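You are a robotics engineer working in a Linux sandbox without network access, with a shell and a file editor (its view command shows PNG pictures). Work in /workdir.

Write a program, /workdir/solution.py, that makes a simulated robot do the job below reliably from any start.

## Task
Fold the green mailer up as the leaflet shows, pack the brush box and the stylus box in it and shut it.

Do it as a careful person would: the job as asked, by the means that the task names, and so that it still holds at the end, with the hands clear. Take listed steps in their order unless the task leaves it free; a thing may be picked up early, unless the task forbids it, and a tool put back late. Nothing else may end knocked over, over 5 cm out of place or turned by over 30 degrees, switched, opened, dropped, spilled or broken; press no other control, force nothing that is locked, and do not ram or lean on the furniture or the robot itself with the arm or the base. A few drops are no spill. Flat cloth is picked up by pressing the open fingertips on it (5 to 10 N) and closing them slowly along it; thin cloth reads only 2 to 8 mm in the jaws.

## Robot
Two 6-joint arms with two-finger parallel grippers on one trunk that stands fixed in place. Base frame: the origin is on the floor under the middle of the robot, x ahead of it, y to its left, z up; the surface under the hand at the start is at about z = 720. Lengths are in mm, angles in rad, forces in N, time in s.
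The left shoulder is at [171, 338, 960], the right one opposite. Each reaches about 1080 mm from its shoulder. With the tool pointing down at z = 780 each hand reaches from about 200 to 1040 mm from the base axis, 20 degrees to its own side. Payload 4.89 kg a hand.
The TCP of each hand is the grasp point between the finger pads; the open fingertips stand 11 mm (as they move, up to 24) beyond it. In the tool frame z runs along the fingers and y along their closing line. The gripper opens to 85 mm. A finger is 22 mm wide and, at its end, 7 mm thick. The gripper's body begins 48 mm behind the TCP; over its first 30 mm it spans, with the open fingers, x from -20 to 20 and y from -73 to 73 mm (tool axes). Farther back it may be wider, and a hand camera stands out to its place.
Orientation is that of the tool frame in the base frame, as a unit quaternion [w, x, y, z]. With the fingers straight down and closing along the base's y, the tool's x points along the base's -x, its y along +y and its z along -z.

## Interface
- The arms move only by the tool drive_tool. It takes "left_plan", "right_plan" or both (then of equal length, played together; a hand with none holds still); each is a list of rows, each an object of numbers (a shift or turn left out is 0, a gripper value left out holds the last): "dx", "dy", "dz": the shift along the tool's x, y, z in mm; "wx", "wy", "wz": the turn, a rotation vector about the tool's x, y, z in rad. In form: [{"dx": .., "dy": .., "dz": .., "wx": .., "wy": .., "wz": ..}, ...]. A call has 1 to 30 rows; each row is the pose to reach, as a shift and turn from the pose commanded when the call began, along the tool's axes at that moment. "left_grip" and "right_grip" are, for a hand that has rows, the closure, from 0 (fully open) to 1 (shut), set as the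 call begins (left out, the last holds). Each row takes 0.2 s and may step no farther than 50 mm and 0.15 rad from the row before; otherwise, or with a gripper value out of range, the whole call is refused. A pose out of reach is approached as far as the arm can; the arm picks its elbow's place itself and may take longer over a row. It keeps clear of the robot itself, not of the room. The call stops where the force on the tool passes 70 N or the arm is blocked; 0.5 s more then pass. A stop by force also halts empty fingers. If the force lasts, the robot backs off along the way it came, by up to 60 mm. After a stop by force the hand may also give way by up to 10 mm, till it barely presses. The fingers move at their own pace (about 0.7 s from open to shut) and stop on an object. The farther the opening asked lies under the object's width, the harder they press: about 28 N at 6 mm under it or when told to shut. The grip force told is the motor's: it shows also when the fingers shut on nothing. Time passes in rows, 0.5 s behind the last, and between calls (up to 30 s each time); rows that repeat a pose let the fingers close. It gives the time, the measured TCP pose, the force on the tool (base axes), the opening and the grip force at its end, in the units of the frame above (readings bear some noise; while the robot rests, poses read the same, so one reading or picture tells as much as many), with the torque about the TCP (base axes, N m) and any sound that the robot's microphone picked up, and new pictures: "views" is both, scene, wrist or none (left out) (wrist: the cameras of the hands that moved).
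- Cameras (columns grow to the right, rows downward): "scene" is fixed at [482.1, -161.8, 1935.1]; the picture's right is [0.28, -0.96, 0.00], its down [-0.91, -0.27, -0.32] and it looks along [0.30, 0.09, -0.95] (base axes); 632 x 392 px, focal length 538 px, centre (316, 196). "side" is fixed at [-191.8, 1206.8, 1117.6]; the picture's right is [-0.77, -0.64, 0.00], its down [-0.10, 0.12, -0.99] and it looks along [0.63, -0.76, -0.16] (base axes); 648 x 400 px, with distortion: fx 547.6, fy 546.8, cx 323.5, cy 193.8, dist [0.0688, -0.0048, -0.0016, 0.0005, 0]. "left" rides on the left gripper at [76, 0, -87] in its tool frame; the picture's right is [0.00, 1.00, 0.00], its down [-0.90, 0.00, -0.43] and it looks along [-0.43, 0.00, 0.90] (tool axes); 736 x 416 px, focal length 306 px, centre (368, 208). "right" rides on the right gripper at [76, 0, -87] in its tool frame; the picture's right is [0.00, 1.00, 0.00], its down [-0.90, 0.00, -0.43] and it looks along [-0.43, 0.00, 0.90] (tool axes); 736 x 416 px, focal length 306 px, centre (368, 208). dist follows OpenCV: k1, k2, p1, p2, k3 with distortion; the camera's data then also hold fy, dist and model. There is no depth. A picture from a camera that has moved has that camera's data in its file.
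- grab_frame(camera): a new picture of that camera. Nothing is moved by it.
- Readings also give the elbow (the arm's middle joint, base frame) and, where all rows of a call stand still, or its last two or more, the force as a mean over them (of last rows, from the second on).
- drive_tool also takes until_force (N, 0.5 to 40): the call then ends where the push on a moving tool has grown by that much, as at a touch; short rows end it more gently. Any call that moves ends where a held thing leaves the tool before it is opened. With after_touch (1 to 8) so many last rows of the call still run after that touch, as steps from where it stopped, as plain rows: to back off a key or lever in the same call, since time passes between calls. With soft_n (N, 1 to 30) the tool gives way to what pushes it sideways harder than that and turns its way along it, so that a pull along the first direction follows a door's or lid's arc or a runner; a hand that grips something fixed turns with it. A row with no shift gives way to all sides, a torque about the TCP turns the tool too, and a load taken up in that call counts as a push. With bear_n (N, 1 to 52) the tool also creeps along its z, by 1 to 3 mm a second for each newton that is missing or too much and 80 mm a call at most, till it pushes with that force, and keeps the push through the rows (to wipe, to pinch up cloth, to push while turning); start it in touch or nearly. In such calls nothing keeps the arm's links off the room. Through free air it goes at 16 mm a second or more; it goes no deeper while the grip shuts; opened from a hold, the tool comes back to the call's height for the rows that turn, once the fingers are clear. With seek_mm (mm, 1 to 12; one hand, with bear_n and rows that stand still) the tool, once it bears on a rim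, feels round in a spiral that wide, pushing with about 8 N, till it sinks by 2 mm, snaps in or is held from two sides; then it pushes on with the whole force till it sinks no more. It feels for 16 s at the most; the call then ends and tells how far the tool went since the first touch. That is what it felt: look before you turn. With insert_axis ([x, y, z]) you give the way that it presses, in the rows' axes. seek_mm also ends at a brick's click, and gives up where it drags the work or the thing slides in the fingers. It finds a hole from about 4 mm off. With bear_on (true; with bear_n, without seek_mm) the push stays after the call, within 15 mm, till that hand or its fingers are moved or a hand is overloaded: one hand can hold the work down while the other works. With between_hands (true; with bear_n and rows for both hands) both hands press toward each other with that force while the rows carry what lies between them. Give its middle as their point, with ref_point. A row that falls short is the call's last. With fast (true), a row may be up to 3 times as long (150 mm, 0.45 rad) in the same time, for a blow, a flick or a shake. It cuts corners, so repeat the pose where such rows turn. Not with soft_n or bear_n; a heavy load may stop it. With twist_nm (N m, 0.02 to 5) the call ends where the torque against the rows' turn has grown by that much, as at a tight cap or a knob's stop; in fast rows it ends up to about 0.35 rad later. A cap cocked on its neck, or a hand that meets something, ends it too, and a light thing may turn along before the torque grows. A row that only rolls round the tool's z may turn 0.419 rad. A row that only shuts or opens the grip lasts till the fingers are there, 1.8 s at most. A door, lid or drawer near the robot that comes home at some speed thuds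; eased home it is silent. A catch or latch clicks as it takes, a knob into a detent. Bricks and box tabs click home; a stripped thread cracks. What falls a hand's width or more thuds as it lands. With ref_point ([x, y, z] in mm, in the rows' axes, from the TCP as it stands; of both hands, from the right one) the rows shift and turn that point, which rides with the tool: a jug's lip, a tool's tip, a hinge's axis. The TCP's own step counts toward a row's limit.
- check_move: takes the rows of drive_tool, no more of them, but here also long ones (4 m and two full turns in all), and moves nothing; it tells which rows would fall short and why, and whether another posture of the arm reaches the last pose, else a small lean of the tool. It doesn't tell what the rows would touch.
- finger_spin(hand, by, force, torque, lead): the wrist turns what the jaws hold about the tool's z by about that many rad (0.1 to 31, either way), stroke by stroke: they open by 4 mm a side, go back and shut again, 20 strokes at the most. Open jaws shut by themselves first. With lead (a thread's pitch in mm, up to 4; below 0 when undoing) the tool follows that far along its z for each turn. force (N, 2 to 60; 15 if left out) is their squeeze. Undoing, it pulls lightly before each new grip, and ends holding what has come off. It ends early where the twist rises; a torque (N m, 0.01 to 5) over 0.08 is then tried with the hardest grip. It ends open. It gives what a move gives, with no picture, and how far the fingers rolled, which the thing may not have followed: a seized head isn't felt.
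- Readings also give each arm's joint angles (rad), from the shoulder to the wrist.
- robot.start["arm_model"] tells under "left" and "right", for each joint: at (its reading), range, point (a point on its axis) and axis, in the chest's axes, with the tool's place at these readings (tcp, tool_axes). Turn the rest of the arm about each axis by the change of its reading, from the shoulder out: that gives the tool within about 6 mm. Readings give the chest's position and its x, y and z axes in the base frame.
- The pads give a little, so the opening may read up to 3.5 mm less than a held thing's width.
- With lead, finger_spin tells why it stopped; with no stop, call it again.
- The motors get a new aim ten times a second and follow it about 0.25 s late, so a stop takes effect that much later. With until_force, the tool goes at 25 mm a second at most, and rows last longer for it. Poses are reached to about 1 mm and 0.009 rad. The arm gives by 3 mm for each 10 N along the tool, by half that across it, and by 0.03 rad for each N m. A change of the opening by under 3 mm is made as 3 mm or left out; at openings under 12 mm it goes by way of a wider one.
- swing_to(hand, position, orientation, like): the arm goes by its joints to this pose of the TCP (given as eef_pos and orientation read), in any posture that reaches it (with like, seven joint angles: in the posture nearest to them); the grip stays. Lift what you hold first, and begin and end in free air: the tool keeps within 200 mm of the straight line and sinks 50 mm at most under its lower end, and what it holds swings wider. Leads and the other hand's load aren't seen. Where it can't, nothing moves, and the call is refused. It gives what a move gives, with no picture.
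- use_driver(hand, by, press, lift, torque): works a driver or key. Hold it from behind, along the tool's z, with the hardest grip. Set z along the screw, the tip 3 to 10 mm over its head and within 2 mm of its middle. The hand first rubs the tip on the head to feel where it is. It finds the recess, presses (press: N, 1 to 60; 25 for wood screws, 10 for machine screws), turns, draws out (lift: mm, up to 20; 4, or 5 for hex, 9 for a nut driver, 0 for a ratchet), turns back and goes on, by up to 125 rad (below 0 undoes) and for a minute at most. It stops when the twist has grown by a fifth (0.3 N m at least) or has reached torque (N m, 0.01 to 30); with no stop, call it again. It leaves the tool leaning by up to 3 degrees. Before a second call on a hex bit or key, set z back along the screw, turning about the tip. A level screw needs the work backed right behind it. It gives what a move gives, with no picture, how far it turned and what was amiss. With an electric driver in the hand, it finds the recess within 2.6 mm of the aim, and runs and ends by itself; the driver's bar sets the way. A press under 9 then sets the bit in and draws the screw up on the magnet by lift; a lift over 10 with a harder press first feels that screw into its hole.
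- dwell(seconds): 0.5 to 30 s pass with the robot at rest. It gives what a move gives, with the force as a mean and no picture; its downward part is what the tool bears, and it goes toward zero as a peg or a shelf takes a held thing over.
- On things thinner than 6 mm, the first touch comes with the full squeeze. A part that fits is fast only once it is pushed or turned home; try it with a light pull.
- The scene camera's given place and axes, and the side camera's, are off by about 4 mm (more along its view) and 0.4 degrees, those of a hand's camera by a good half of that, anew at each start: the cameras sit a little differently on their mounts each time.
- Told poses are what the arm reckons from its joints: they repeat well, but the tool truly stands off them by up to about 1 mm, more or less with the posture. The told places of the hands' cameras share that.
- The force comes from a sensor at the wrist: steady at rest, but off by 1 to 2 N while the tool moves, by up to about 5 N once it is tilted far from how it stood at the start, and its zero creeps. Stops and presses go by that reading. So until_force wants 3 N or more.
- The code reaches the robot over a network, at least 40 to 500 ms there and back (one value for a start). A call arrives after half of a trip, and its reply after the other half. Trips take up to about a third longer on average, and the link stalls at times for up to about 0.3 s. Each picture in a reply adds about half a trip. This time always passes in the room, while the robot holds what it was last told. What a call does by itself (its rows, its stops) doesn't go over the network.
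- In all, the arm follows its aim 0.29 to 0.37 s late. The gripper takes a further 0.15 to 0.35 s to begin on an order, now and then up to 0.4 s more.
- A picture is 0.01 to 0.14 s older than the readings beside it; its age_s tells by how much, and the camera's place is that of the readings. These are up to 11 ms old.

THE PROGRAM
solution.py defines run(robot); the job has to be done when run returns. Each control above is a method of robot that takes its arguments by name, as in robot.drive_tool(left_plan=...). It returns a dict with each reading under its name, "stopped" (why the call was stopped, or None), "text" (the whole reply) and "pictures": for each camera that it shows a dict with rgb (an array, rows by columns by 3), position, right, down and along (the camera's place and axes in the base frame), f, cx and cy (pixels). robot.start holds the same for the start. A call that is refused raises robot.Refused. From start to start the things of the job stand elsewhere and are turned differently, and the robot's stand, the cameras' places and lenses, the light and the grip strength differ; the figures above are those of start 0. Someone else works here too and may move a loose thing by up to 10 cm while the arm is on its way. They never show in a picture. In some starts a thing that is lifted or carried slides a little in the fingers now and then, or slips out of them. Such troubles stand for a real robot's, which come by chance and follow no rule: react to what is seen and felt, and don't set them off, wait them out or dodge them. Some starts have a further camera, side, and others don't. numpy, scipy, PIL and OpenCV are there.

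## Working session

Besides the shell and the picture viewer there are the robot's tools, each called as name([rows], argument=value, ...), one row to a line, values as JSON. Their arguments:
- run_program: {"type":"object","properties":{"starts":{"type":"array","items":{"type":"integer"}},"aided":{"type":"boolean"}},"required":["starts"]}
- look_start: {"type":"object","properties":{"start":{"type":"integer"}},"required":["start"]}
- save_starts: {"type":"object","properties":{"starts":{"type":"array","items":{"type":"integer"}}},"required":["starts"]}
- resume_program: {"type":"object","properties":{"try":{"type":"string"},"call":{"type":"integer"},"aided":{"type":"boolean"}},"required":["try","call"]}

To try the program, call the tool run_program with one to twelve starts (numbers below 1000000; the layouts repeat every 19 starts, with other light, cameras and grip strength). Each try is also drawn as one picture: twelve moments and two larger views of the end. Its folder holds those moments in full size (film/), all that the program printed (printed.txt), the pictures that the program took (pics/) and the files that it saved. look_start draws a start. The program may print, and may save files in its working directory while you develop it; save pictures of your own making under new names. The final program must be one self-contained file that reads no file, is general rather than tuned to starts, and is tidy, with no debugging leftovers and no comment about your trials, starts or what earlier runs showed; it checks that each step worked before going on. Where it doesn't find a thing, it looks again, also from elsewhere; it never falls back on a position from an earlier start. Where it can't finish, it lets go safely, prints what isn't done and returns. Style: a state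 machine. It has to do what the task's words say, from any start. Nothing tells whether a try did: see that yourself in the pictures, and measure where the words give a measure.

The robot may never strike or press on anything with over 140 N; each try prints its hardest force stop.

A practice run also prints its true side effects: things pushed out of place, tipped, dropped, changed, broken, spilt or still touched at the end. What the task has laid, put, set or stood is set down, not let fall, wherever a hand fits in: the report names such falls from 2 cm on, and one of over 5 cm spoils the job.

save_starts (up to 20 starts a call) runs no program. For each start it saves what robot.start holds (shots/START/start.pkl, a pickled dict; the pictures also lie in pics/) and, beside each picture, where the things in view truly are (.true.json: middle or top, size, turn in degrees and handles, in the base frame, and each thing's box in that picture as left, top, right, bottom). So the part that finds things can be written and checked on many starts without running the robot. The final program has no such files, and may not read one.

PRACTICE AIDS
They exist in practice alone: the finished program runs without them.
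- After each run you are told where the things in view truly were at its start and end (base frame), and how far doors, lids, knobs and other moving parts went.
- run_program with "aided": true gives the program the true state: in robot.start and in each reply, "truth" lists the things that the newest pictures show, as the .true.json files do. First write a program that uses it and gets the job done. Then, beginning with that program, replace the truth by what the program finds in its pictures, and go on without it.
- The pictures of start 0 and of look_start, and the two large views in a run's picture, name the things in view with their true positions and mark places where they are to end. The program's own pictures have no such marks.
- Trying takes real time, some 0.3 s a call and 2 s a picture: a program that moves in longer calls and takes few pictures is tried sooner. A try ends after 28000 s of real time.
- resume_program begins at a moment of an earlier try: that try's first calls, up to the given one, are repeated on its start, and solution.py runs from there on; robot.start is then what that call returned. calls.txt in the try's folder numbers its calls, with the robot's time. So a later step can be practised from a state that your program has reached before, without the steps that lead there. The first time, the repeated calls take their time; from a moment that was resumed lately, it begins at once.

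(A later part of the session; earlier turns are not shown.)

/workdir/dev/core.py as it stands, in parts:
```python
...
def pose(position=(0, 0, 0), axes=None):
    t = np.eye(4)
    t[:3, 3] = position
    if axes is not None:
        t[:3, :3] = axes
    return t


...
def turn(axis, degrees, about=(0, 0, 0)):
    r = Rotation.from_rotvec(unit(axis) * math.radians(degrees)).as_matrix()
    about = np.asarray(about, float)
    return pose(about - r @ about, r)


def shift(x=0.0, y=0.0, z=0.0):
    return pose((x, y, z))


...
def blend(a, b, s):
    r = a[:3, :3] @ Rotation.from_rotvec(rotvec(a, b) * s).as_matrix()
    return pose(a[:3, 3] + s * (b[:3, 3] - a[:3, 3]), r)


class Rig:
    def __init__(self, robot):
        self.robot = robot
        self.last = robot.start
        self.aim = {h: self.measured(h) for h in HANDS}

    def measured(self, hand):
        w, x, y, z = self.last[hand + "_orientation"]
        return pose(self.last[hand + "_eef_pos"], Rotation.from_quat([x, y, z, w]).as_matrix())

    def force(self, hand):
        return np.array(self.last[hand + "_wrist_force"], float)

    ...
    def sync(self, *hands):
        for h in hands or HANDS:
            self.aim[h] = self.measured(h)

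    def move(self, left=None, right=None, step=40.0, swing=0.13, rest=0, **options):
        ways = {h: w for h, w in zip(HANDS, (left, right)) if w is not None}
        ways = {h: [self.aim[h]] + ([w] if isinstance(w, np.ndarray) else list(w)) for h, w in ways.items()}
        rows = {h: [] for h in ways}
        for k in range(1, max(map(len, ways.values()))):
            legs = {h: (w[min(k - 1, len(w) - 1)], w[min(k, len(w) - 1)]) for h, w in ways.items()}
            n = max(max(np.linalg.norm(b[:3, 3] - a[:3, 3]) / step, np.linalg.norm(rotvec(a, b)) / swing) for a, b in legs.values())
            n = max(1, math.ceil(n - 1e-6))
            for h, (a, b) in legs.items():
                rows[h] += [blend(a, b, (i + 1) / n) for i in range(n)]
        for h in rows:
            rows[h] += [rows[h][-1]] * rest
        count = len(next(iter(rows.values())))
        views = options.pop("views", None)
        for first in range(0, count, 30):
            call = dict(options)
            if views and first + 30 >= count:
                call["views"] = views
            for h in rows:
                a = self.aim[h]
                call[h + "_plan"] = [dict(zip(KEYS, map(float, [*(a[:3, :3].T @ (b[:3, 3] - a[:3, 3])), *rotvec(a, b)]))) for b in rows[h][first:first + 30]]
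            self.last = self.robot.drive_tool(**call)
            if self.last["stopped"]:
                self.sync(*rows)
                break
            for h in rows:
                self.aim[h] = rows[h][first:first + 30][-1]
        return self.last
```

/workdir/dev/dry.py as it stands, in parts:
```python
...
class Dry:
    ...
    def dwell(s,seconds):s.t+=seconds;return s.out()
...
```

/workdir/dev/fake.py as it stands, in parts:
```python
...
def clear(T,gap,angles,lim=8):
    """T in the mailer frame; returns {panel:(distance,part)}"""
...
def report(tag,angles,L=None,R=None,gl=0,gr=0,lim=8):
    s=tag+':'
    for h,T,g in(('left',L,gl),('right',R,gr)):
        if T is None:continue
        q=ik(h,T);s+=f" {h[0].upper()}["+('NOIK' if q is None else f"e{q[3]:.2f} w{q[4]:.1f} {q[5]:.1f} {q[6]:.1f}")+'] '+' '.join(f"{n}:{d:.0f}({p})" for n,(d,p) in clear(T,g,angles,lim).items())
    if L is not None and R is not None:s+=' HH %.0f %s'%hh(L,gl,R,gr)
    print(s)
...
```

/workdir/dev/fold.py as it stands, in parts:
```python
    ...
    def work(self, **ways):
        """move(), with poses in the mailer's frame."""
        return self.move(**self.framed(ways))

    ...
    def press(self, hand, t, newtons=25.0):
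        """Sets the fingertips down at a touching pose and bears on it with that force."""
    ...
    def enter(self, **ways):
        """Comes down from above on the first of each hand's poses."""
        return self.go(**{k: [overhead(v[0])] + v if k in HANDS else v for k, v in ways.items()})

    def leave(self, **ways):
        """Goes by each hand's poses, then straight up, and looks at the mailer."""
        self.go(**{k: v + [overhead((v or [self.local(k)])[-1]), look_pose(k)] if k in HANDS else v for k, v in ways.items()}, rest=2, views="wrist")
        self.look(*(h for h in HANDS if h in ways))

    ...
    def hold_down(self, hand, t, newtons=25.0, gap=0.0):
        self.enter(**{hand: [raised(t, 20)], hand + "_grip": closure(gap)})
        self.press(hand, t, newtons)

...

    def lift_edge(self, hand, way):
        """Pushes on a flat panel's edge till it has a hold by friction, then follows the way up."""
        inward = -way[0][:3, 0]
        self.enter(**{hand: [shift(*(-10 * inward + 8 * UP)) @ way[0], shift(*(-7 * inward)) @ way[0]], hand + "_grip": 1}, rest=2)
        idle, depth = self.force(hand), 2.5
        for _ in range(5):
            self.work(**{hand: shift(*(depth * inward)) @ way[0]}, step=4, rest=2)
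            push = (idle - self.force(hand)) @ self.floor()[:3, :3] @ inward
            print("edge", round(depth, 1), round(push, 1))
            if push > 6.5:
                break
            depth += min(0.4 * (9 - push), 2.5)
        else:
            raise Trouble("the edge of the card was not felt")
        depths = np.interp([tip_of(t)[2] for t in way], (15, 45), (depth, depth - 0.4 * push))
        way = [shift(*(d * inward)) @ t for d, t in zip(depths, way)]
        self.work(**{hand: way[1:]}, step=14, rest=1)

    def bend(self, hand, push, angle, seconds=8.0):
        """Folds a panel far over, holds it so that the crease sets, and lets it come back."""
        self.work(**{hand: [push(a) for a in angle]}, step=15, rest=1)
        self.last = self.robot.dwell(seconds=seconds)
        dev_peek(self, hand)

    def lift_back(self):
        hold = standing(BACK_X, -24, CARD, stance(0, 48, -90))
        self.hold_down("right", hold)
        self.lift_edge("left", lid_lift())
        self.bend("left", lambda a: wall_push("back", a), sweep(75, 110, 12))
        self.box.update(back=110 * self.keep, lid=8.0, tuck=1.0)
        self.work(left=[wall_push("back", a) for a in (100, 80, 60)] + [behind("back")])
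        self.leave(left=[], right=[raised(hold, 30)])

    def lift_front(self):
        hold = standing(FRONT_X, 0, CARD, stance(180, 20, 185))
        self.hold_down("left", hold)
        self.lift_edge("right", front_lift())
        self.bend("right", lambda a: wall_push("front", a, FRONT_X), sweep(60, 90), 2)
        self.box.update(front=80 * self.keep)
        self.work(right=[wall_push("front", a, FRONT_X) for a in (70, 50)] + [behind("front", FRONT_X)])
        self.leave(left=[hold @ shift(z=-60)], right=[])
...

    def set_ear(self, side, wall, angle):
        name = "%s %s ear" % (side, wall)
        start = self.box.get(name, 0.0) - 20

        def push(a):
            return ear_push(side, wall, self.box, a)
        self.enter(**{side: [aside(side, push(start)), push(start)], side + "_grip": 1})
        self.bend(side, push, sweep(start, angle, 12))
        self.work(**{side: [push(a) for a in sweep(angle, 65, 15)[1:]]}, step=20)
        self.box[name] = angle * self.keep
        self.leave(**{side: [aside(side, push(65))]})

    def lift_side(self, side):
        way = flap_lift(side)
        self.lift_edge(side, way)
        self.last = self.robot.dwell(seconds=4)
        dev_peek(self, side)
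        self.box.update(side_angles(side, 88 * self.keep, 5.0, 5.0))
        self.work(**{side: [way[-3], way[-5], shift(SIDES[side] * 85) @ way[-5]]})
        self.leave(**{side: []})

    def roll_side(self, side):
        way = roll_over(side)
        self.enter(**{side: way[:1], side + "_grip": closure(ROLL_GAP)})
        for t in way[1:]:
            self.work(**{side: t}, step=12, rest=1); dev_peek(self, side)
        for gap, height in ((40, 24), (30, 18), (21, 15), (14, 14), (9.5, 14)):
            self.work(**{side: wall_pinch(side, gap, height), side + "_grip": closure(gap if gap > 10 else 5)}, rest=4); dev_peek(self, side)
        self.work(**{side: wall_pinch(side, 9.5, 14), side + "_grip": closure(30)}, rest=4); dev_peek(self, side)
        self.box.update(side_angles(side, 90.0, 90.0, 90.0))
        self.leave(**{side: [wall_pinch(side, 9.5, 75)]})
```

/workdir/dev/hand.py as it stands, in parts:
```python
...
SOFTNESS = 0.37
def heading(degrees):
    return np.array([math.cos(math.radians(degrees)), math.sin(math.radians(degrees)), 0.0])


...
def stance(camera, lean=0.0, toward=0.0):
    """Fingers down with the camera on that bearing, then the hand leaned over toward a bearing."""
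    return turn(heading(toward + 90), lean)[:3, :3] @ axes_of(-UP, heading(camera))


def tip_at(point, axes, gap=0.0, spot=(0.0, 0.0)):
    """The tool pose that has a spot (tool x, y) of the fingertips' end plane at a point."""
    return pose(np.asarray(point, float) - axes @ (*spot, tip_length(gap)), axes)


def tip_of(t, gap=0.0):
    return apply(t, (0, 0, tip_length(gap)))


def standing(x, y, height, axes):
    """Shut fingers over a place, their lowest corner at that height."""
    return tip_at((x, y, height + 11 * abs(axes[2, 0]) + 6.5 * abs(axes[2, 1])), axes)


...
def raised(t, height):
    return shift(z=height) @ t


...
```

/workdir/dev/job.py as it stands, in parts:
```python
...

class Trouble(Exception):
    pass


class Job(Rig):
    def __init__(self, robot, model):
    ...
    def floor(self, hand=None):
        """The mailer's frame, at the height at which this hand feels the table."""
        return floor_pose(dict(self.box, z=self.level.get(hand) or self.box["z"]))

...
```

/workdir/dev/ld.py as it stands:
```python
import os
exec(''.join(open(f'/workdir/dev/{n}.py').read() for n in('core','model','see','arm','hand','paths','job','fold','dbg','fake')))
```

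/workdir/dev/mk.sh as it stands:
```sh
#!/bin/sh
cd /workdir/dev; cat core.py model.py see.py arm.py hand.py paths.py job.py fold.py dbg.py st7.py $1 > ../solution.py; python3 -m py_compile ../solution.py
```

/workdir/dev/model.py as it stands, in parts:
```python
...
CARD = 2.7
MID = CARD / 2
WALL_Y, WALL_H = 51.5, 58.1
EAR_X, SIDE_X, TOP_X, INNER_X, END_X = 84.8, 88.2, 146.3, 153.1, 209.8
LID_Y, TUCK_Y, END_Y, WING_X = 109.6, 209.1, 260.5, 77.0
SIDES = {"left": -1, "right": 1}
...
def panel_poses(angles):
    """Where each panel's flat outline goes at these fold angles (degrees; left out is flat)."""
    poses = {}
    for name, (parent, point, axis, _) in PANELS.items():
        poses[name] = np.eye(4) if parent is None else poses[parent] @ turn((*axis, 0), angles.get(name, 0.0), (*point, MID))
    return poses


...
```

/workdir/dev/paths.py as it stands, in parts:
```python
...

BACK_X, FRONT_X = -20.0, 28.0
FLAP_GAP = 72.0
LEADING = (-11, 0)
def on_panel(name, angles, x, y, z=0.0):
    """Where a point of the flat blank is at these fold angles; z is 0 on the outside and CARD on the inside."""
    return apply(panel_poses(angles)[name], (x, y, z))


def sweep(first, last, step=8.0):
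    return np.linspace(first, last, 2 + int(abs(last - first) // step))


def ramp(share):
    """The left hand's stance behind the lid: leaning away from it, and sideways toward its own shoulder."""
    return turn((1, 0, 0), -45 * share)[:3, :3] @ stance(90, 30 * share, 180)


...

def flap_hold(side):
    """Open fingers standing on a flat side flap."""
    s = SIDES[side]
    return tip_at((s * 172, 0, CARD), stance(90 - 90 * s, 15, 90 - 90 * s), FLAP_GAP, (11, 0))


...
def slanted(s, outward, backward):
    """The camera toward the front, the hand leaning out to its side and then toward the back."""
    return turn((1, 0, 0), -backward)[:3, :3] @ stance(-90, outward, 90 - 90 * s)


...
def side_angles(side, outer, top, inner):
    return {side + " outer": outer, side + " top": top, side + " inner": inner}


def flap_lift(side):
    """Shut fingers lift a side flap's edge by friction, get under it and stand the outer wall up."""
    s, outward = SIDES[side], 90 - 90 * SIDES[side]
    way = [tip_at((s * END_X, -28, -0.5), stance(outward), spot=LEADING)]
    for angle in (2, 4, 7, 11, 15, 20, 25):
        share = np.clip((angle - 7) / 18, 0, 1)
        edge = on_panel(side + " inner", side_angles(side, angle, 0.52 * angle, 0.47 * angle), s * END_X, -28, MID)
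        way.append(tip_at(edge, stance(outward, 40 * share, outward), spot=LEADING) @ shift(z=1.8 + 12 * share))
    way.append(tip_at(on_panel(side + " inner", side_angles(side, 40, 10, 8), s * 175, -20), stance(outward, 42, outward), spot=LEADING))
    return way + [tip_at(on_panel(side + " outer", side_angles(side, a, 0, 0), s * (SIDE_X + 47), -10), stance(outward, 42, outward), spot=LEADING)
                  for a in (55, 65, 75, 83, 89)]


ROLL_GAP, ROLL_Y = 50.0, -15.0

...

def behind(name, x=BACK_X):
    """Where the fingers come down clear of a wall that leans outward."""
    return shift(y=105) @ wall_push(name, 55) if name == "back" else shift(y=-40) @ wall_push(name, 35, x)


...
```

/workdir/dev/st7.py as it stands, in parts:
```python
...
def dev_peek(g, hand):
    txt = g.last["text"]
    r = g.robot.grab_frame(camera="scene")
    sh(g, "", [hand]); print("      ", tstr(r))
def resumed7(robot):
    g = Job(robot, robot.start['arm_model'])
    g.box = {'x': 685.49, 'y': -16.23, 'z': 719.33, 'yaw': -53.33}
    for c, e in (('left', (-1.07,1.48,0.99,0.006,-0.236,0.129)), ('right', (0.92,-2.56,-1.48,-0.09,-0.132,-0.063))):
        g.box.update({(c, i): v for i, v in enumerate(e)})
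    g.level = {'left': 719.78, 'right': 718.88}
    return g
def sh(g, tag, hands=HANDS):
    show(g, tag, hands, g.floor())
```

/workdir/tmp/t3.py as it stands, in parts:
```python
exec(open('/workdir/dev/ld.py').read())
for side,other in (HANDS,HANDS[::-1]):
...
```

```bash
cd /workdir/dev; python3 - <<'E'
import re
s=open('paths.py').read()
a=s.index('def ramp(share)'); b=s.index('def flap_hold')
s=s[:a]+'''def ramp(share, sideways=30.0):
    """The left hand's stance behind the lid: leaning away from it, and sideways toward its own shoulder."""
    return turn((1, 0, 0), -45 * share)[:3, :3] @ stance(90, sideways * share, 180)


def lid_push(angle, y=LID_Y + 7, bend=8.0):
    """The fingertips under the lid, near its left edge."""
    return tip_at(on_panel("lid", dict(back=angle, lid=bend), -66, y), ramp(1, 45), spot=LEADING)


def lid_lift():
    """Shut fingers lift the left wing's far edge by friction, reach in under the lid and slide down to its root."""
    upright, leaning = pose(axes=stance(109)), pose(axes=ramp(1, 45))
    way = [tip_at((*WING_EDGE, 0), upright[:3, :3], spot=LEADING)]
    for angle, share, under in ((1.5, 0, 0), (3, 0, 0), (5, 0.1, 0.5), (8, 0.3, 3), (11, 0.55, 8), (14, 0.75, 15), (17, 0.9, 23), (20, 1, 30)):
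        edge = on_panel("left wing", {"back": angle, "lid": 0.65 * angle, "left wing": 0.2 * angle}, *WING_EDGE, MID)
        way.append(tip_at(edge, blend(upright, leaning, share)[:3, :3], spot=LEADING) @ shift(z=MID + under))
    return way + [lid_push(*p) for p in ((30, 172, 18), (40, 148, 17), (52, 128, 13), (64, 117, 8))]


def front_lift():
    """Shut fingers lift the front wall's edge by friction and get under it."""
    way = [tip_at((FRONT_X, -LID_Y, 0), stance(-90), spot=LEADING)]
    for angle in (3, 6, 10, 15, 22, 30, 40, 50):
        share = np.clip((angle - 15) / 35, 0, 1)
        edge = on_panel("front", dict(front=angle), FRONT_X, -LID_Y, MID)
        way.append(tip_at(edge, stance(-90, 30 * share, -90), spot=LEADING) @ shift(z=MID + 9 * share))
    return way


def wall_push(name, angle):
    """The fingertips on the outside of the front or back wall, standing at that angle."""
    share = np.clip((170 - angle) / 48, 0, 1)
    if name == "back":
        return tip_at(on_panel(name, {name: angle}, BACK_X, WALL_Y + 47), ramp(share), spot=LEADING)
    return tip_at(on_panel(name, {name: angle}, FRONT_X, -WALL_Y - 47), stance(-90, 5 + 30 * share, -90), spot=LEADING)


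'''+s[b:]
s=s.replace('BACK_X, FRONT_X = -20.0, 28.0','BACK_X, FRONT_X = -20.0, 50.0\nWING_EDGE = (-90.0, 198.5)')
s=s.replace('def behind(name, x=BACK_X):','def behind(name):').replace("wall_push(name, 35, x)","wall_push(name, 35)")
open('paths.py','w').write(s)
E
cat > ../tmp/t5.py <<'E'
exec(open('/workdir/dev/ld.py').read())
holdR=standing(-30,-24,CARD,stance(0,48,-90))
W=lid_lift()
A=[(0,0,0)]+[(a,.65*a,.2*a) for a in (1.5,3,5,8,11,14,17,20)]+[(30,18,0),(40,17,0),(52,13,0),(64,8,0)]
for t,(a,l,w) in zip(W,A):
    print(tip_of(t).round(),end=' ');report(f'{a}',{'back':a,'lid':l,'left wing':w},L=t,R=holdR,lim=5)
for a in (75,90,100,110):report(f'{a}',{'back':a,'lid':8},L=lid_push(a),R=holdR,lim=5)
for a in (80,60,50):report(f'back {a}',{'back':max(a,60),'lid':5},L=lid_push(a),R=holdR,lim=8)
holdL=standing(5,24,CARD,slanted(-1,35,8))
for t,a in zip(front_lift(),(0,3,6,10,15,22,30,40,50)):report(f'F{a}',{'back':63,'lid':6,'front':a},L=holdL,R=t,lim=8)
for a in (70,90,110,130,145,158):report(f'F{a}',{'back':63,'lid':6,'front':a},L=holdL,R=wall_push('front',a),lim=8)
E
python3 ../tmp/t5.py
```

```text
[-94. 209.   0.] 0: L[e1.24 w2.2 1.6 -2.1] table:0(pad) lid:5(back) left wing:0(pad) R[e1.98 w3.7 1.4 -1.7] table:3(pad) floor:0(back+pad) HH 196 block/back
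[-94. 209.   5.] 1.5: L[e1.24 w2.2 1.6 -2.1] lid:5(back) left wing:0(pad) R[e1.98 w3.7 1.4 -1.7] table:3(pad) floor:0(back+pad) HH 199 block/back
[-94. 208.  11.] 3: L[e1.24 w2.2 1.6 -2.1] lid:4(back) left wing:0(pad) R[e1.98 w3.7 1.4 -1.7] table:3(pad) floor:0(back+pad) HH 201 block/back
[-93. 208.  17.] 5: L[e1.27 w2.2 1.5 -2.1] lid:4(back) left wing:0(pad) R[e1.98 w3.7 1.4 -1.7] table:3(pad) floor:0(back+pad) HH 211 block/link
[-92. 205.  23.] 8: L[e1.33 w2.2 1.3 -2.2] lid:2(back) left wing:0(pad) R[e1.98 w3.7 1.4 -1.7] table:3(pad) floor:0(back+pad) HH 220 pad/pad
[-88. 199.  28.] 11: L[e1.38 w2.2 1.0 -2.2] lid:0(back) left wing:0(pad) R[e1.98 w3.7 1.4 -1.7] table:3(pad) floor:0(back+pad) HH 215 pad/pad
[-82. 192.  33.] 14: L[e1.41 w2.2 0.8 -2.3] lid:0(back) left wing:0(back+pad) R[e1.98 w3.7 1.4 -1.7] table:3(pad) floor:0(back+pad) HH 207 pad/pad
[-75. 182.  39.] 17: L[e1.42 w2.2 0.6 -2.4] lid:0(back+pad) left wing:0(back+pad) R[e1.98 w3.7 1.4 -1.7] table:3(pad) floor:0(back+pad) HH 197 pad/pad
[-68. 172.  47.] 20: L[e1.43 w2.2 0.5 -2.4] lid:0(back+pad) left wing:0(back+foll+pad) R[e1.98 w3.7 1.4 -1.7] table:3(pad) floor:0(back+pad) HH 188 pad/pad
[-66. 152.  68.] 30: L[e1.49 w2.2 0.5 -2.4] lid:0(pad) left wing:0(foll+pad) R[e1.98 w3.7 1.4 -1.7] table:3(pad) floor:0(back+pad) HH 174 pad/back
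[-66. 126.  62.] 40: L[e1.56 w2.3 0.5 -2.3] lid:0(pad) left wing:0(foll+inlink+pad) R[e1.98 w3.7 1.4 -1.7] table:3(pad) floor:0(back+pad) HH 147 pad/back
[-66. 104.  55.] 52: L[e1.62 w2.4 0.5 -2.3] lid:0(pad) left wing:0(back+inlink+pad) R[e1.98 w3.7 1.4 -1.7] table:3(pad) floor:0(back+pad) HH 125 pad/back
[-66.  88.  52.] 64: L[e1.66 w2.4 0.5 -2.3] back:2(pad) lid:0(back+pad) left wing:1(back+pad) R[e1.98 w3.7 1.4 -1.7] table:3(pad) floor:0(back+pad) HH 110 pad/back
75: L[e1.69 w2.5 0.5 -2.3] back:1(pad) lid:0(back+pad) left wing:0(back) R[e1.98 w3.7 1.4 -1.7] table:3(pad) floor:0(back+pad) HH 101 pad/back
90: L[e1.73 w2.5 0.5 -2.2] back:0(back+pad) lid:0(back+pad) left wing:0(back) R[e1.98 w3.7 1.4 -1.7] table:3(pad) floor:0(back+pad) HH 88 pad/back
100: L[e1.75 w2.6 0.5 -2.2] back:0(back+pad) lid:0(back+pad) left back ear:5(back) left wing:0(back) R[e1.98 w3.7 1.4 -1.7] table:3(pad) floor:0(back+pad) HH 78 pad/back
110: L[e1.78 w2.6 0.5 -2.2] back:0(back+pad) lid:0(back+pad) left back ear:3(back) left wing:0(back) R[e1.98 w3.7 1.4 -1.7] table:3(pad) floor:0(back+pad) HH 69 pad/back
back 80: L[e1.70 w2.5 0.5 -2.3] back:1(pad) lid:0(back+pad) left back ear:6(back) left wing:0(back) R[e1.98 w3.7 1.4 -1.7] table:3(pad) floor:0(back+pad) HH 97 pad/back
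back 60: L[e1.65 w2.4 0.5 -2.3] back:2(pad) lid:0(back+pad) left back ear:7(back) left wing:0(back+inlink+pad) R[e1.98 w3.7 1.4 -1.7] table:3(pad) floor:0(back+pad) HH 113 pad/back
back 50: L[e1.62 w2.4 0.5 -2.3]  R[e1.98 w3.7 1.4 -1.7] table:3(pad) floor:0(back+pad) HH 120 pad/back
F0: L[e1.68 w3.0 1.1 1.0] table:3(pad) floor:0(pad) lid:0(block) left wing:0(block) R[e1.80 w2.5 1.6 -0.3] table:0(pad) front:0(pad) HH 67 cam/link
F3: L[e1.68 w3.0 1.1 1.0] table:3(pad) floor:0(pad) lid:0(block) left wing:0(block) R[e1.80 w2.5 1.6 -0.3] table:3(pad) front:0(pad) HH 66 cam/link
F6: L[e1.68 w3.0 1.1 1.0] table:3(pad) floor:0(pad) lid:0(block) left wing:0(block) R[e1.80 w2.5 1.6 -0.3] table:6(pad) front:0(pad) HH 65 cam/link
F10: L[e1.68 w3.0 1.1 1.0] table:3(pad) floor:0(pad) lid:0(block) left wing:0(block) R[e1.80 w2.5 1.6 -0.3] front:0(pad) HH 63 cam/link
F15: L[e1.68 w3.0 1.1 1.0] table:3(pad) floor:0(pad) lid:0(block) left wing:0(block) R[e1.79 w2.4 1.6 -0.3] front:0(pad) HH 61 cam/link
F22: L[e1.68 w3.0 1.1 1.0] table:3(pad) floor:0(pad) lid:0(block) left wing:0(block) R[e1.87 w2.6 1.5 -0.4] front:0(pad) HH 66 cam/link
F30: L[e1.68 w3.0 1.1 1.0] table:3(pad) floor:0(pad) lid:0(block) left wing:0(block) R[e1.95 w2.8 1.5 -0.4] front:0(pad) HH 71 cam/link
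F40: L[e1.68 w3.0 1.1 1.0] table:3(pad) floor:0(pad) lid:0(block) left wing:0(block) R[e2.03 w3.0 1.4 -0.4] front:0(back+pad) HH 76 cam/link
F50: L[e1.68 w3.0 1.1 1.0] table:3(pad) floor:0(pad) lid:0(block) left wing:0(block) R[e2.09 w3.2 1.4 -0.4] front:0(back+pad) HH 78 cam/link
F70: L[e1.68 w3.0 1.1 1.0] table:3(pad) floor:0(pad) lid:0(block) left wing:0(block) R[e2.09 w3.3 1.3 -0.3] front:0(pad) HH 70 cam/link
F90: L[e1.68 w3.0 1.1 1.0] table:3(pad) floor:0(pad) lid:0(block) left wing:0(block) R[e2.04 w3.3 1.3 -0.3] front:0(pad) HH 57 cam/link
F110: L[e1.68 w3.0 1.1 1.0] table:3(pad) floor:0(pad) lid:0(block) left wing:0(block) R[e1.99 w3.3 1.3 -0.3] front:0(pad) HH 45 cam/link
F130: L[e1.68 w3.0 1.1 1.0] table:3(pad) floor:0(pad) lid:0(block) left wing:0(block) R[e1.90 w3.1 1.4 -0.3] front:0(pad) HH 34 cam/link
F145: L[e1.68 w3.0 1.1 1.0] table:3(pad) floor:0(pad) lid:0(block) left wing:0(block) R[e1.78 w2.8 1.5 -0.3] front:0(pad) HH 32 cam/link
F158: L[e1.68 w3.0 1.1 1.0] table:3(pad) floor:0(pad) lid:0(block) left wing:0(block) R[e1.65 w2.6 1.5 -0.3] front:0(pad) HH 32 cam/link
```

```bash
cd /workdir/dev; python3 - <<'E'
s=open('paths.py').read()
s=s.replace('WING_EDGE = (-90.0, 198.5)','WING_EDGE = (-92.0, 197.8)').replace('(20, 1, 30))','(20, 1, 32))').replace('bend), -66, y)','bend), -67, y)')
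open('paths.py','w').write(s)
s=open('core.py').read()
s=s.replace('''                self.aim[h] = rows[h][first:first + 30][-1]
''','''                self.aim[h] = rows[h][first:first + 30][-1]
            short = [h for h in rows if np.linalg.norm((self.measured(h) - self.aim[h])[:3, 3]) > 25]
            if short:
                print(self.last["text"])
                self.sync(*short)
                raise Trouble("the %s arm fell short of its pose" % short[0])
''').replace('class Rig:','class Trouble(Exception):\n    pass\n\n\nclass Rig:')
open('core.py','w').write(s)
s=open('job.py').read()
s=s.replace('class Trouble(Exception):\n    pass\n\n\n','')
open('job.py','w').write(s)
s=open('fold.py').read()
a=s.index('    def lift_edge'); b=s.index('    def set_ear')
s=s[:a]+'''    def lift_edge(self, hand, way):
        """Pushes on a flat panel's edge till it has a hold by friction, then follows the way up."""
        inward = -way[0][:3, 0]
        beside = shift(*(-8 * inward)) @ way[0]
        self.enter(**{hand: [raised(beside, 20), raised(beside, 5)], hand + "_grip": 1}, rest=3)
        idle = self.force(hand)
        self.work(**{hand: raised(beside, -2.5)}, step=4, rest=3)
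        table = tip_of(np.linalg.inv(self.floor(hand)) @ self.measured(hand))[2]
        sh(self, "table %.1f" % table, [hand])
        way = [raised(t, table + 0.5) for t in way]
        self.work(**{hand: raised(beside, table + 0.5)}, rest=1)
        depth = 3.0
        for _ in range(5):
            self.work(**{hand: shift(*(depth * inward)) @ way[0]}, step=4, rest=3)
            push = (idle - self.force(hand)) @ self.floor()[:3, :3] @ inward
            sh(self, "edge %.1f %.1f" % (depth, push), [hand])
            if push > 7:
                break
            depth += min(0.4 * (9 - push), 2.5)
        else:
            raise Trouble("the edge of the card was not felt")
        depths = np.interp([tip_of(t)[2] for t in way], (12, 35), (depth, depth - SOFTNESS * push))
        way = [shift(*(d * inward)) @ t for d, t in zip(depths, way)]
        self.work(**{hand: way[1:3]}, step=3)
        dev_peek(self, hand)
        for t in way[3:] if SLOW else ():
            self.work(**{hand: t}, step=14, rest=1); dev_peek(self, hand)
        if not SLOW:
            self.work(**{hand: way[3:]}, step=14, rest=1)

    def bend(self, hand, push, angle, seconds=8.0):
        """Folds a panel far over, holds it so that the crease sets, and lets it come back."""
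        self.work(**{hand: [push(a) for a in angle]}, step=15, rest=1)
        self.last = self.robot.dwell(seconds=seconds)
        dev_peek(self, hand)

    def lift_back(self):
        hold = standing(-25, -24, CARD, stance(0, 48, -90))
        self.hold_down("right", hold, 30)
        self.lift_edge("left", lid_lift())
        self.bend("left", lid_push, sweep(75, 105, 12))
        self.box.update(back=105 * self.keep, lid=8.0, tuck=0.0)
        self.work(left=[lid_push(a) for a in (90, 70, 50)] + [shift(-90, 60) @ lid_push(50)])
        self.leave(left=[], right=[raised(hold, 30)])

    def lift_front(self, angle):
        hold = standing(5, 24, CARD, slanted(-1, 35, -3))
        self.enter(left=[hold @ shift(z=-90), hold @ shift(z=-20)], left_grip=1)
        self.press("left", hold, 30)
        self.lift_edge("right", front_lift())
        self.bend("right", lambda a: wall_push("front", a), sweep(60, angle, 12))
        self.box.update(front=angle * self.keep)
        self.work(right=[wall_push("front", a) for a in sweep(angle, 70, 15)[1:]] + [behind("front")])
        self.leave(left=[raised(hold, 5), hold @ shift(z=-90)], right=[])

    def set_back(self, angle):
        self.hold_down('right', flap_hold('right'), 35, FLAP_GAP)
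        self.enter(left=[behind("back")], left_grip=1)
        self.bend("left", lambda a: wall_push("back", a), sweep(55, angle, 12))
        self.box["back"] = angle * self.keep
        self.work(left=[wall_push("back", a) for a in sweep(angle, 70, 15)[1:]] + [behind("back")])
        self.leave(left=[], right=[raised(flap_hold('right'), 20)])

'''+s[b:]
open('fold.py','w').write(s)
open('st7.py','a').write('SLOW = False\n')
E
cat > e6.py <<'E'
def run(robot):
    global SLOW
    g = resumed7(robot)
    g.leave(left=[], right=[])
    SLOW = True
    g.lift_back()
    SLOW = False
    g.lift_front(156)
    g.set_back(150)
E
sed -i 's/if -2<low-719.5<0:r\[h+._wrist_force.\]=T\[:3,0\]\*(s.n\*4.)/if -3<low-719.5<1.2:r[h+"_wrist_force"]=T[:3,0]*(s.n*4.)/' dry.py
./mk.sh e6.py && python3 dry.py
```

```text
dry ok 42 calls 134 scall 34 line 800 rows 30: {('left', 'table'): (-5, 'pad', 0)}
call 42 line 800 rows 24: {('right', 'table'): (-4, 'pad', 0), ('right', 'right outer'): (3, 'pad', 0), ('right', 'right top'): (0, 'pad', 0), ('right', 'right inner'): (0, 'back+pad', 0)}
```

resume_program(try="009_start7", call=16, aided=true)

```text
start 7: the program ran to its end; ended at 184 s after 62 calls; force stops 0; side effects: none; picture: runs/018_start7/film.png
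truly, at the start (base frame, mm): green mailer middle [826.0, -2.0, 721.0], turned 91.0 degrees; brush box middle [947.0, -244.0, 729.0], turned 63.0 degrees; green mailer inside top [822.0, -2.0, 723.0], turned 91.0 degrees; stylus box middle [931.0, 276.0, 729.0], turned -68.0 degrees; green mailer left lid wing middle [667.0, -102.0, 721.0], turned to 0.0 degrees (shut 90.0, open 0.0); green mailer left inner wall middle [828.0, -183.0, 721.0], turned to -0.0 degrees (shut 90.0, open 0.0); green mailer left back ear middle [748.0, -110.0, 721.0], turned to 0.0 degrees (shut 90.0, open 0.0); green mailer left wall top middle [827.0, -152.0, 721.0], turned to -0.0 degrees (shut 90.0, open 0.0); green mailer left outer wall middle [827.0, -119.0, 721.0], turned to -0.0 degrees (shut 90.0, open 0.0); green mailer right lid wing middle [665.0, 94.0, 721.0], turned to 0.0 degrees (shut 90.0, open 0.0); green mailer right inner wall middle [823.0, 180.0, 721.0], turned to -0.0 degrees (shut 90.0, open 0.0); green mailer lid middle [666.0, -4.0, 721.0], turned to -0.0 degrees (shut 90.0, open 0.0); green mailer right back ear middle [745.0, 105.0, 721.0], turned to 0.0 degrees (shut 90.0, open 0.0); green mailer tuck flap middle [591.0, -5.0, 721.0], turned to -0.0 degrees (shut 90.0, open 0.0); green mailer right wall top middle [824.0, 148.0, 721.0], turned to -0.0 degrees (shut 90.0, open 0.0); green mailer back wall middle [745.0, -3.0, 721.0], turned to -0.0 degrees (shut 90.0, open 0.0)
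truly, at the end (base frame, mm): green mailer middle [682.0, -23.0, 722.0], turned -55.0 degrees; brush box middle [947.0, -244.0, 729.0], turned 63.0 degrees; green mailer inside top [685.0, -21.0, 723.0], turned -55.0 degrees; stylus box middle [931.0, 276.0, 729.0], turned -68.0 degrees; green mailer right wall top middle [767.0, -146.0, 722.0], turned to -0.4 degrees (shut 90.0, open 0.0); green mailer right inner wall middle [785.0, -172.0, 721.0], turned to 0.4 degrees (shut 90.0, open 0.0); green mailer right outer wall middle [749.0, -120.0, 722.0], turned to 0.0 degrees (shut 90.0, open 0.0); green mailer right back ear middle [789.0, -80.0, 749.0], turned to -5.1 degrees (shut 90.0, open 0.0); green mailer right front ear middle [678.0, -157.0, 722.0], turned to 0.1 degrees (shut 90.0, open 0.0); green mailer right lid wing middle [778.0, -76.0, 829.0], turned to 0.0 degrees (shut 90.0, open 0.0); green mailer back wall middle [726.0, 7.0, 751.0], turned to 85.4 degrees (shut 90.0, open 0.0); green mailer tuck flap middle [712.0, -2.0, 903.0], turned to 0.0 degrees (shut 90.0, open 0.0); green mailer lid middle [722.0, 4.0, 829.0], turned to 13.4 degrees (shut 90.0, open 0.0); green mailer front wall middle [616.0, -69.0, 722.0], turned to 0.6 degrees (shut 90.0, open 0.0); green mailer left lid wing middle [665.0, 85.0, 829.0], turned to 1.4 degrees (shut 90.0, open 0.0); green mailer left back ear middle [667.0, 97.0, 749.0], turned to -5.1 degrees (shut 90.0, open 0.0)
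truly, parts that move: green mailer left lid wing turns from 90 (shut) to 0 (open) degrees: 0 at the start, -1.1 to 3.9 on the way, 1.4 at the end; green mailer left inner wall turns from 90 (shut) to 0 (open) degrees: -0 at the start, -0 to -0 on the way, 0 at the end; green mailer left back ear turns from 90 (shut) to 0 (open) degrees: 0 at the start, -16.7 to 0.1 on the way, -5.1 at the end; green mailer left wall top turns from 90 (shut) to 0 (open) degrees: -0 at the start, -0 to -0 on the way, 0 at the end; green mailer left outer wall turns from 90 (shut) to 0 (open) degrees: -0 at the start, -0 to 0.1 on the way, 0 at the end; green mailer right lid wing turns from 90 (shut) to 0 (open) degrees: 0 at the start, 0 to 0 on the way, 0 at the end; green mailer right inner wall turns from 90 (shut) to 0 (open) degrees: -0 at the start, -0 to 0.4 on the way, 0.4 at the end; green mailer lid turns from 90 (shut) to 0 (open) degrees: -0 at the start, -0 to 33.5 on the way, 13.4 at the end
[54] look 0.57 x=685.3(-0.1) y=-15.3(-0.6) yaw=-52.9(-0.6)
[67] table 0.0: L p[-99.2 215.1   0.5] f[-1.5 -1.6  6.7] g0.0
[70] edge 3.0 8.5: L p[-96.2 208.    0.7] f[-2.2  7.5  0.9] g0.0
[72] : L p[-96.4 207.5  11. ] f[-1.1  7.9 -0.4] g0.0
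       M[686, -15, 721] yaw-53 t0 B=3 lid=2 lw=2
[73] : L p[-96.6 206.6  17.3] f[-0.6  6.1 -0.2] g0.0
       M[686, -15, 721] yaw-53 t0 B=4 lid=4
[74] : L p[-96. 205.  24.] f[-2.9  7.   0. ] g0.0
       M[685, -16, 721] yaw-53 t0 B=7 lid=6 lw=-1
[76] : L p[-93.1 202.2  29.1] f[-5.2 13.3  2.1] g0.0
       M[685, -17, 721] yaw-53 t0 B=7 lid=10
[78] : L p[-88.2 197.6  35.9] f[-8.7 17.2  3.9] g0.0
       M[684, -19, 721] yaw-54 t0 B=7 lid=15 lw=1
[79] : L p[-81.1 187.7  43.8] f[-11.9  17.2   7.5] g0.0
       M[682, -23, 721] yaw-56 t0 lid=34 lw=4
[80] : L p[-69.2 170.6  46.1] f[-2.7  3.   0. ] g0.0
       M[682, -23, 721] yaw-56 t0 B=12 lid=26 lw=4
[82] : L p[-68.  152.4  68.6] f[-4.  5.  0.] g0.0
       M[682, -22, 721] yaw-56 t0 B=22 lid=31 lw=2
[84] : L p[-67.8 126.3  62.6] f[-4.   6.4  1.5] g0.0
       M[682, -22, 721] yaw-56 t0 B=33 lid=30 lw=2
[85] : L p[-68.1 105.1  56.5] f[-4.1  6.   1. ] g0.0
       M[682, -22, 721] yaw-56 t0 B=48 lid=21 lw=2
[87] : L p[-67.7  89.2  54. ] f[-4.   6.8  2.3] g0.0
       M[682, -22, 721] yaw-56 t0 B=61 lid=17 lw=2
[97] : L p[-68.3  42.8  57.3] f[-3.7  4.5  3. ] g0.0
       M[682, -22, 721] yaw-56 t0 B=105 lid=16 lw=2
[107] look 0.68 lid=13.5(-0.4) tuck=0.0(-0.2) x=683.2(-0.0) y=-21.5(-0.3) yaw=-56.3(-0.2)
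[122] table 0.2: R p[  50.3 -129.    -0.2] f[-1.2 -1.5  7.2] g0.0
[126] edge 3.0 8.4: R p[  50.8 -120.5   -0.1] f[ 1.7 -8.   1.5] g0.0
[127] : R p[  50.4 -120.     5. ] f[ 0.4 -6.5 -1.1] g0.0
       M[684, -22, 721] yaw-56 t0 F=4 B=57 lid=14 lw=2
[142] : R p[ 50.9 -19.6  18.3] f[ 0.7 -0.4 -0.5] g0.0
       M[684, -22, 721] yaw-56 t0 B=57 lid=14 lw=2
[153] look 0.58 lid=13.5(+1.4) tuck=0.0(-0.8) x=683.4(+0.3) y=-22.1(+0.2) yaw=-56.1(-0.3)
[179] : L p[-20.5  22.6  26.7] f[-2.3  3.1  8.9] g0.0
       M[682, -24, 721] yaw-55 t0 B=144 lbe=-17 rbe=-17 lid=13 lw=1
[184] look 0.77 F=0.6(+89.1) B=85.4(+0.3) lid=13.4(+1.9) tuck=0.0(-0.2) lbe=-5.1(+5.1) rbe=-5.1(+5.1) x=682.0(+0.7) y=-23.3(-0.7) yaw=-55.3(-0.4)
```

```bash
cd /workdir/dev; python3 - <<'E'
s=open('paths.py').read()
a=s.index('def lid_push'); b=s.index('def wall_push')
s=s[:a]+'''def at_edge(panel, angles, point, outward, depth=0.0, lean=None):
    """Shut fingers with their tips' corner on a panel's cut edge, pressed that deep into it; upright unless leaned."""
    t = panel_poses(angles)[panel]
    lean = sum(angles.values()) if lean is None else lean
    return t @ tip_at((*point, 0.3) - depth * heading(outward), stance(outward, lean, outward), spot=LEADING)


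def lid_edge(angle, depth):
    return at_edge("left wing", dict(lid=angle), WING_EDGE, 109, depth)


def front_edge(angle, depth):
    return at_edge("front", dict(front=angle), (FRONT_X, -LID_Y), -90, depth)


def side_edge(side):
    s = SIDES[side]
    return lambda angle, depth: at_edge(side + " inner", side_angles(side, 0, 0.4 * angle, 0.6 * angle), (s * END_X, -20), 90 - 90 * s, depth)


def lid_push(angle, y=LID_Y + 7, bend=16.0):
    """The fingertips under the lid, near its left edge."""
    return tip_at(on_panel("lid", dict(back=angle, lid=bend), -67, y), ramp(1, 45), spot=LEADING)


def lid_scoop(rest):
    """Shut fingers come in under the raised far edge of the left wing, reach under the lid and slide down to its root."""
    first, last = pose(axes=stance(109, 28, 109)), pose(axes=ramp(1, 45))
    way = []
    for angle, share, under in ((0, 0, 0), (3, 0.25, 1), (6, 0.55, 4), (9, 0.85, 9), (11, 1, 15), (12, 1, 23)):
        edge = on_panel("lid", dict(back=angle, lid=rest + 0.65 * angle), *WING_EDGE)
        if not way:
            start = (edge[2] - 12) / math.cos(math.radians(28))
        way.append(tip_at(edge, blend(first, last, share)[:3, :3], spot=LEADING) @ shift(z=start + under))
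    return [shift(*(16 * heading(109))) @ way[0]] + way + [lid_push(a, y, rest + b) for a, y, b in ((17, 165, 9), (25, 145, 11), (36, 128, 9), (50, 117, 4))]


'''+s[b:]
a=s.index('def flap_lift'); b=s.index('ROLL_GAP, ROLL_Y')
s=s[:a]+'''def side_push(side, angle, x=INNER_X + 3, bend=20.0):
    """The fingertips on the outside of a side flap, where its inner wall begins."""
    s, outward = SIDES[side], 90 - 90 * SIDES[side]
    return tip_at(on_panel(side + " inner", side_angles(side, angle, bend, bend), s * x, -20), stance(outward, 40, outward), spot=LEADING)


def side_scoop(side, rest):
    """Shut fingers come in under the raised inner wall and slide down to its root."""
    outward = 90 - 90 * SIDES[side]
    low = [standing(SIDES[side] * x, -20, 4, stance(outward, 40, outward)) for x in (END_X + 20, END_X - 18)]
    return low + [side_push(side, a, x, rest / 2 + b) for a, x, b in ((8, 178, 3), (16, 168, 4), (26, 160, 4), (40, 156, 4))]


'''+s[b:]
open('paths.py','w').write(s)
s=open('fold.py').read()
a=s.index('    def lift_edge'); b=s.index('    def bend')
s=s[:a]+'''    def lift_edge(self, hand, edge, angle, seconds):
        """Butts the fingertips against a flat panel's cut edge and carries it up by friction, so that it stays raised."""
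        beside = edge(0, -8)
        self.enter(**{hand: [raised(beside, 20), raised(beside, 5)], hand + "_grip": 1}, rest=3)
        idle = self.force(hand)
        self.work(**{hand: raised(beside, -2.8)}, step=4, rest=3)
        table = tip_of(np.linalg.inv(self.floor(hand)) @ self.measured(hand))[2]
        sh(self, "table %.1f" % table, [hand])
        self.work(**{hand: raised(beside, table)}, rest=1)
        depth = 3.0
        for _ in range(5):
            self.work(**{hand: raised(edge(0, depth), table)}, step=4, rest=3)
            push = (self.force(hand) - idle) @ self.aim[hand][:3, 0]
            sh(self, "edge %.1f %.1f" % (depth, push), [hand])
            if push > 7.5:
                break
            depth += min(0.4 * (9.5 - push), 2.5)
        else:
            raise Trouble("the edge of the card was not felt")
        way = [raised(edge(a, depth), table) for a in sweep(0, angle, 5)[1:]]
        self.work(**{hand: way[:1]}, step=2.5)
        for t in way[1:] if SLOW else ():
            self.work(**{hand: t}, step=5, rest=1); dev_peek(self, hand)
        if not SLOW:
            self.work(**{hand: way[1:]}, step=5, rest=1)
        self.last = self.robot.dwell(seconds=seconds)
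        dev_peek(self, hand)
        return [edge(angle, -6), shift(*(14 * beside[:3, 0])) @ edge(0.6 * angle, -6)]

'''+s[b:]
s=s.replace('''        self.lift_edge("left", lid_lift())
        self.bend("left", lid_push, sweep(75, 105, 12))
        self.box.update(back=105 * self.keep, lid=8.0, tuck=0.0)
''','''        away = self.lift_edge("left", lid_edge, 34, 5)
        way = lid_scoop(14)
        self.work(left=away + way[:1], step=20); dev_peek(self, "left")
        for t in way[1:] if SLOW else ():
            self.work(left=t, step=10, rest=1); dev_peek(self, "left")
        if not SLOW:
            self.work(left=way[1:], step=10)
        self.bend("left", lid_push, sweep(62, 105, 12))
        self.box.update(back=105 * self.keep, lid=15.0, tuck=0.0)
''')
s=s.replace('''        self.lift_edge("right", front_lift())
        self.bend("right", lambda a: wall_push("front", a), sweep(60, angle, 12))
''','''        away = self.lift_edge("right", front_edge, 65, 3)
        self.work(right=away + [behind("front")], step=20); dev_peek(self, "right")
        self.bend("right", lambda a: wall_push("front", a), sweep(24, angle, 12))
''')
a=s.index('    def lift_side'); b=s.index('    def roll_side')
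s=s[:a]+'''    def lift_side(self, side):
        away = self.lift_edge(side, side_edge(side), 75, 3)
        way = side_scoop(side, 30)
        self.work(**{side: away + way[:1]}, step=20); dev_peek(self, side)
        for t in way[1:]:
            self.work(**{side: t}, step=10, rest=1); dev_peek(self, side)
        self.bend(side, lambda a: side_push(side, a), sweep(52, 86, 12), 4)
        self.box.update(side_angles(side, 86 * self.keep, 12.0, 20.0))
        self.work(**{side: [side_push(side, 65), side_push(side, 40), shift(SIDES[side] * 55) @ side_push(side, 40)]})
        self.leave(**{side: []})

'''+s[b:]
open('fold.py','w').write(s)
s=open('paths.py').read()
s=s.replace('shift(y=-40) @ wall_push(name, 35)','shift(y=-30) @ wall_push(name, 24)')
open('paths.py','w').write(s)
E
cat > e6.py <<'E'
def run(robot):
    global SLOW
    g = resumed7(robot)
    g.leave(left=[], right=[])
    SLOW = True
    g.lift_back()
    SLOW = False
    g.lift_front(156)
    g.set_back(150)
E
sed -i 's/T\[:3,0\]\*(s.n\*4.)/T[:3,0]*9/' dry.py
./mk.sh e6.py && python3 dry.py; cat > ../tmp/t5.py <<'E'
exec(open('/workdir/dev/ld.py').read())
for t in lid_scoop(14):print(tip_of(t).round(),clear(t,0,{}).get('table'))
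print(clear(wall_push('front',24),0,{'front':28}),tip_of(behind('front')))
for t in side_scoop('left',30):print(tip_of(t).round(),clear(t,0,{}).get('table'))
E
python3 ../tmp/t5.py
```

```text
dry ok 50 calls 157 s
[-99. 215.   7.] (np.float64(1.6716256187104008), 'pad')
[-94. 200.   7.] (np.float64(1.6716256187104008), 'pad')
[-91. 197.  16.] None
[-87. 192.  25.] None
[-80. 185.  33.] None
[-74. 179.  38.] None
[-68. 173.  37.] None
[-67. 158.  45.] None
[-67. 136.  44.] None
[-67. 117.  43.] None
[-67. 101.  44.] None
{'table': (np.float64(6.614654257022085), 'pad'), 'front': (np.float64(0.0), 'back+pad')} [  50.  -134.    12.9]
[-230.  -20.   11.] (np.float64(4.0), 'pad')
[-192.  -20.   11.] (np.float64(4.0), 'pad')
[-179.  -20.   22.] None
[-168.  -20.   25.] None
[-158.  -20.   30.] None
[-147.  -20.   40.] Nonecall 42 line 812 rows 30: {('left', 'table'): (-5, 'pad', 0)}
call 50 line 812 rows 24: {('right', 'table'): (-4, 'pad', 0), ('right', 'right outer'): (3, 'pad', 0), ('right', 'right top'): (0, 'pad', 0), ('right', 'right inner'): (0, 'back+pad', 0)}
```

```bash
cd /workdir/dev; sed -i 's/wall_push(name, 24)/wall_push(name, 21)/' paths.py; sed -i 's/sweep(24, angle, 12)/sweep(21, angle, 12)/' fold.py; ./mk.sh e6.py
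```

```text
(no output)
```

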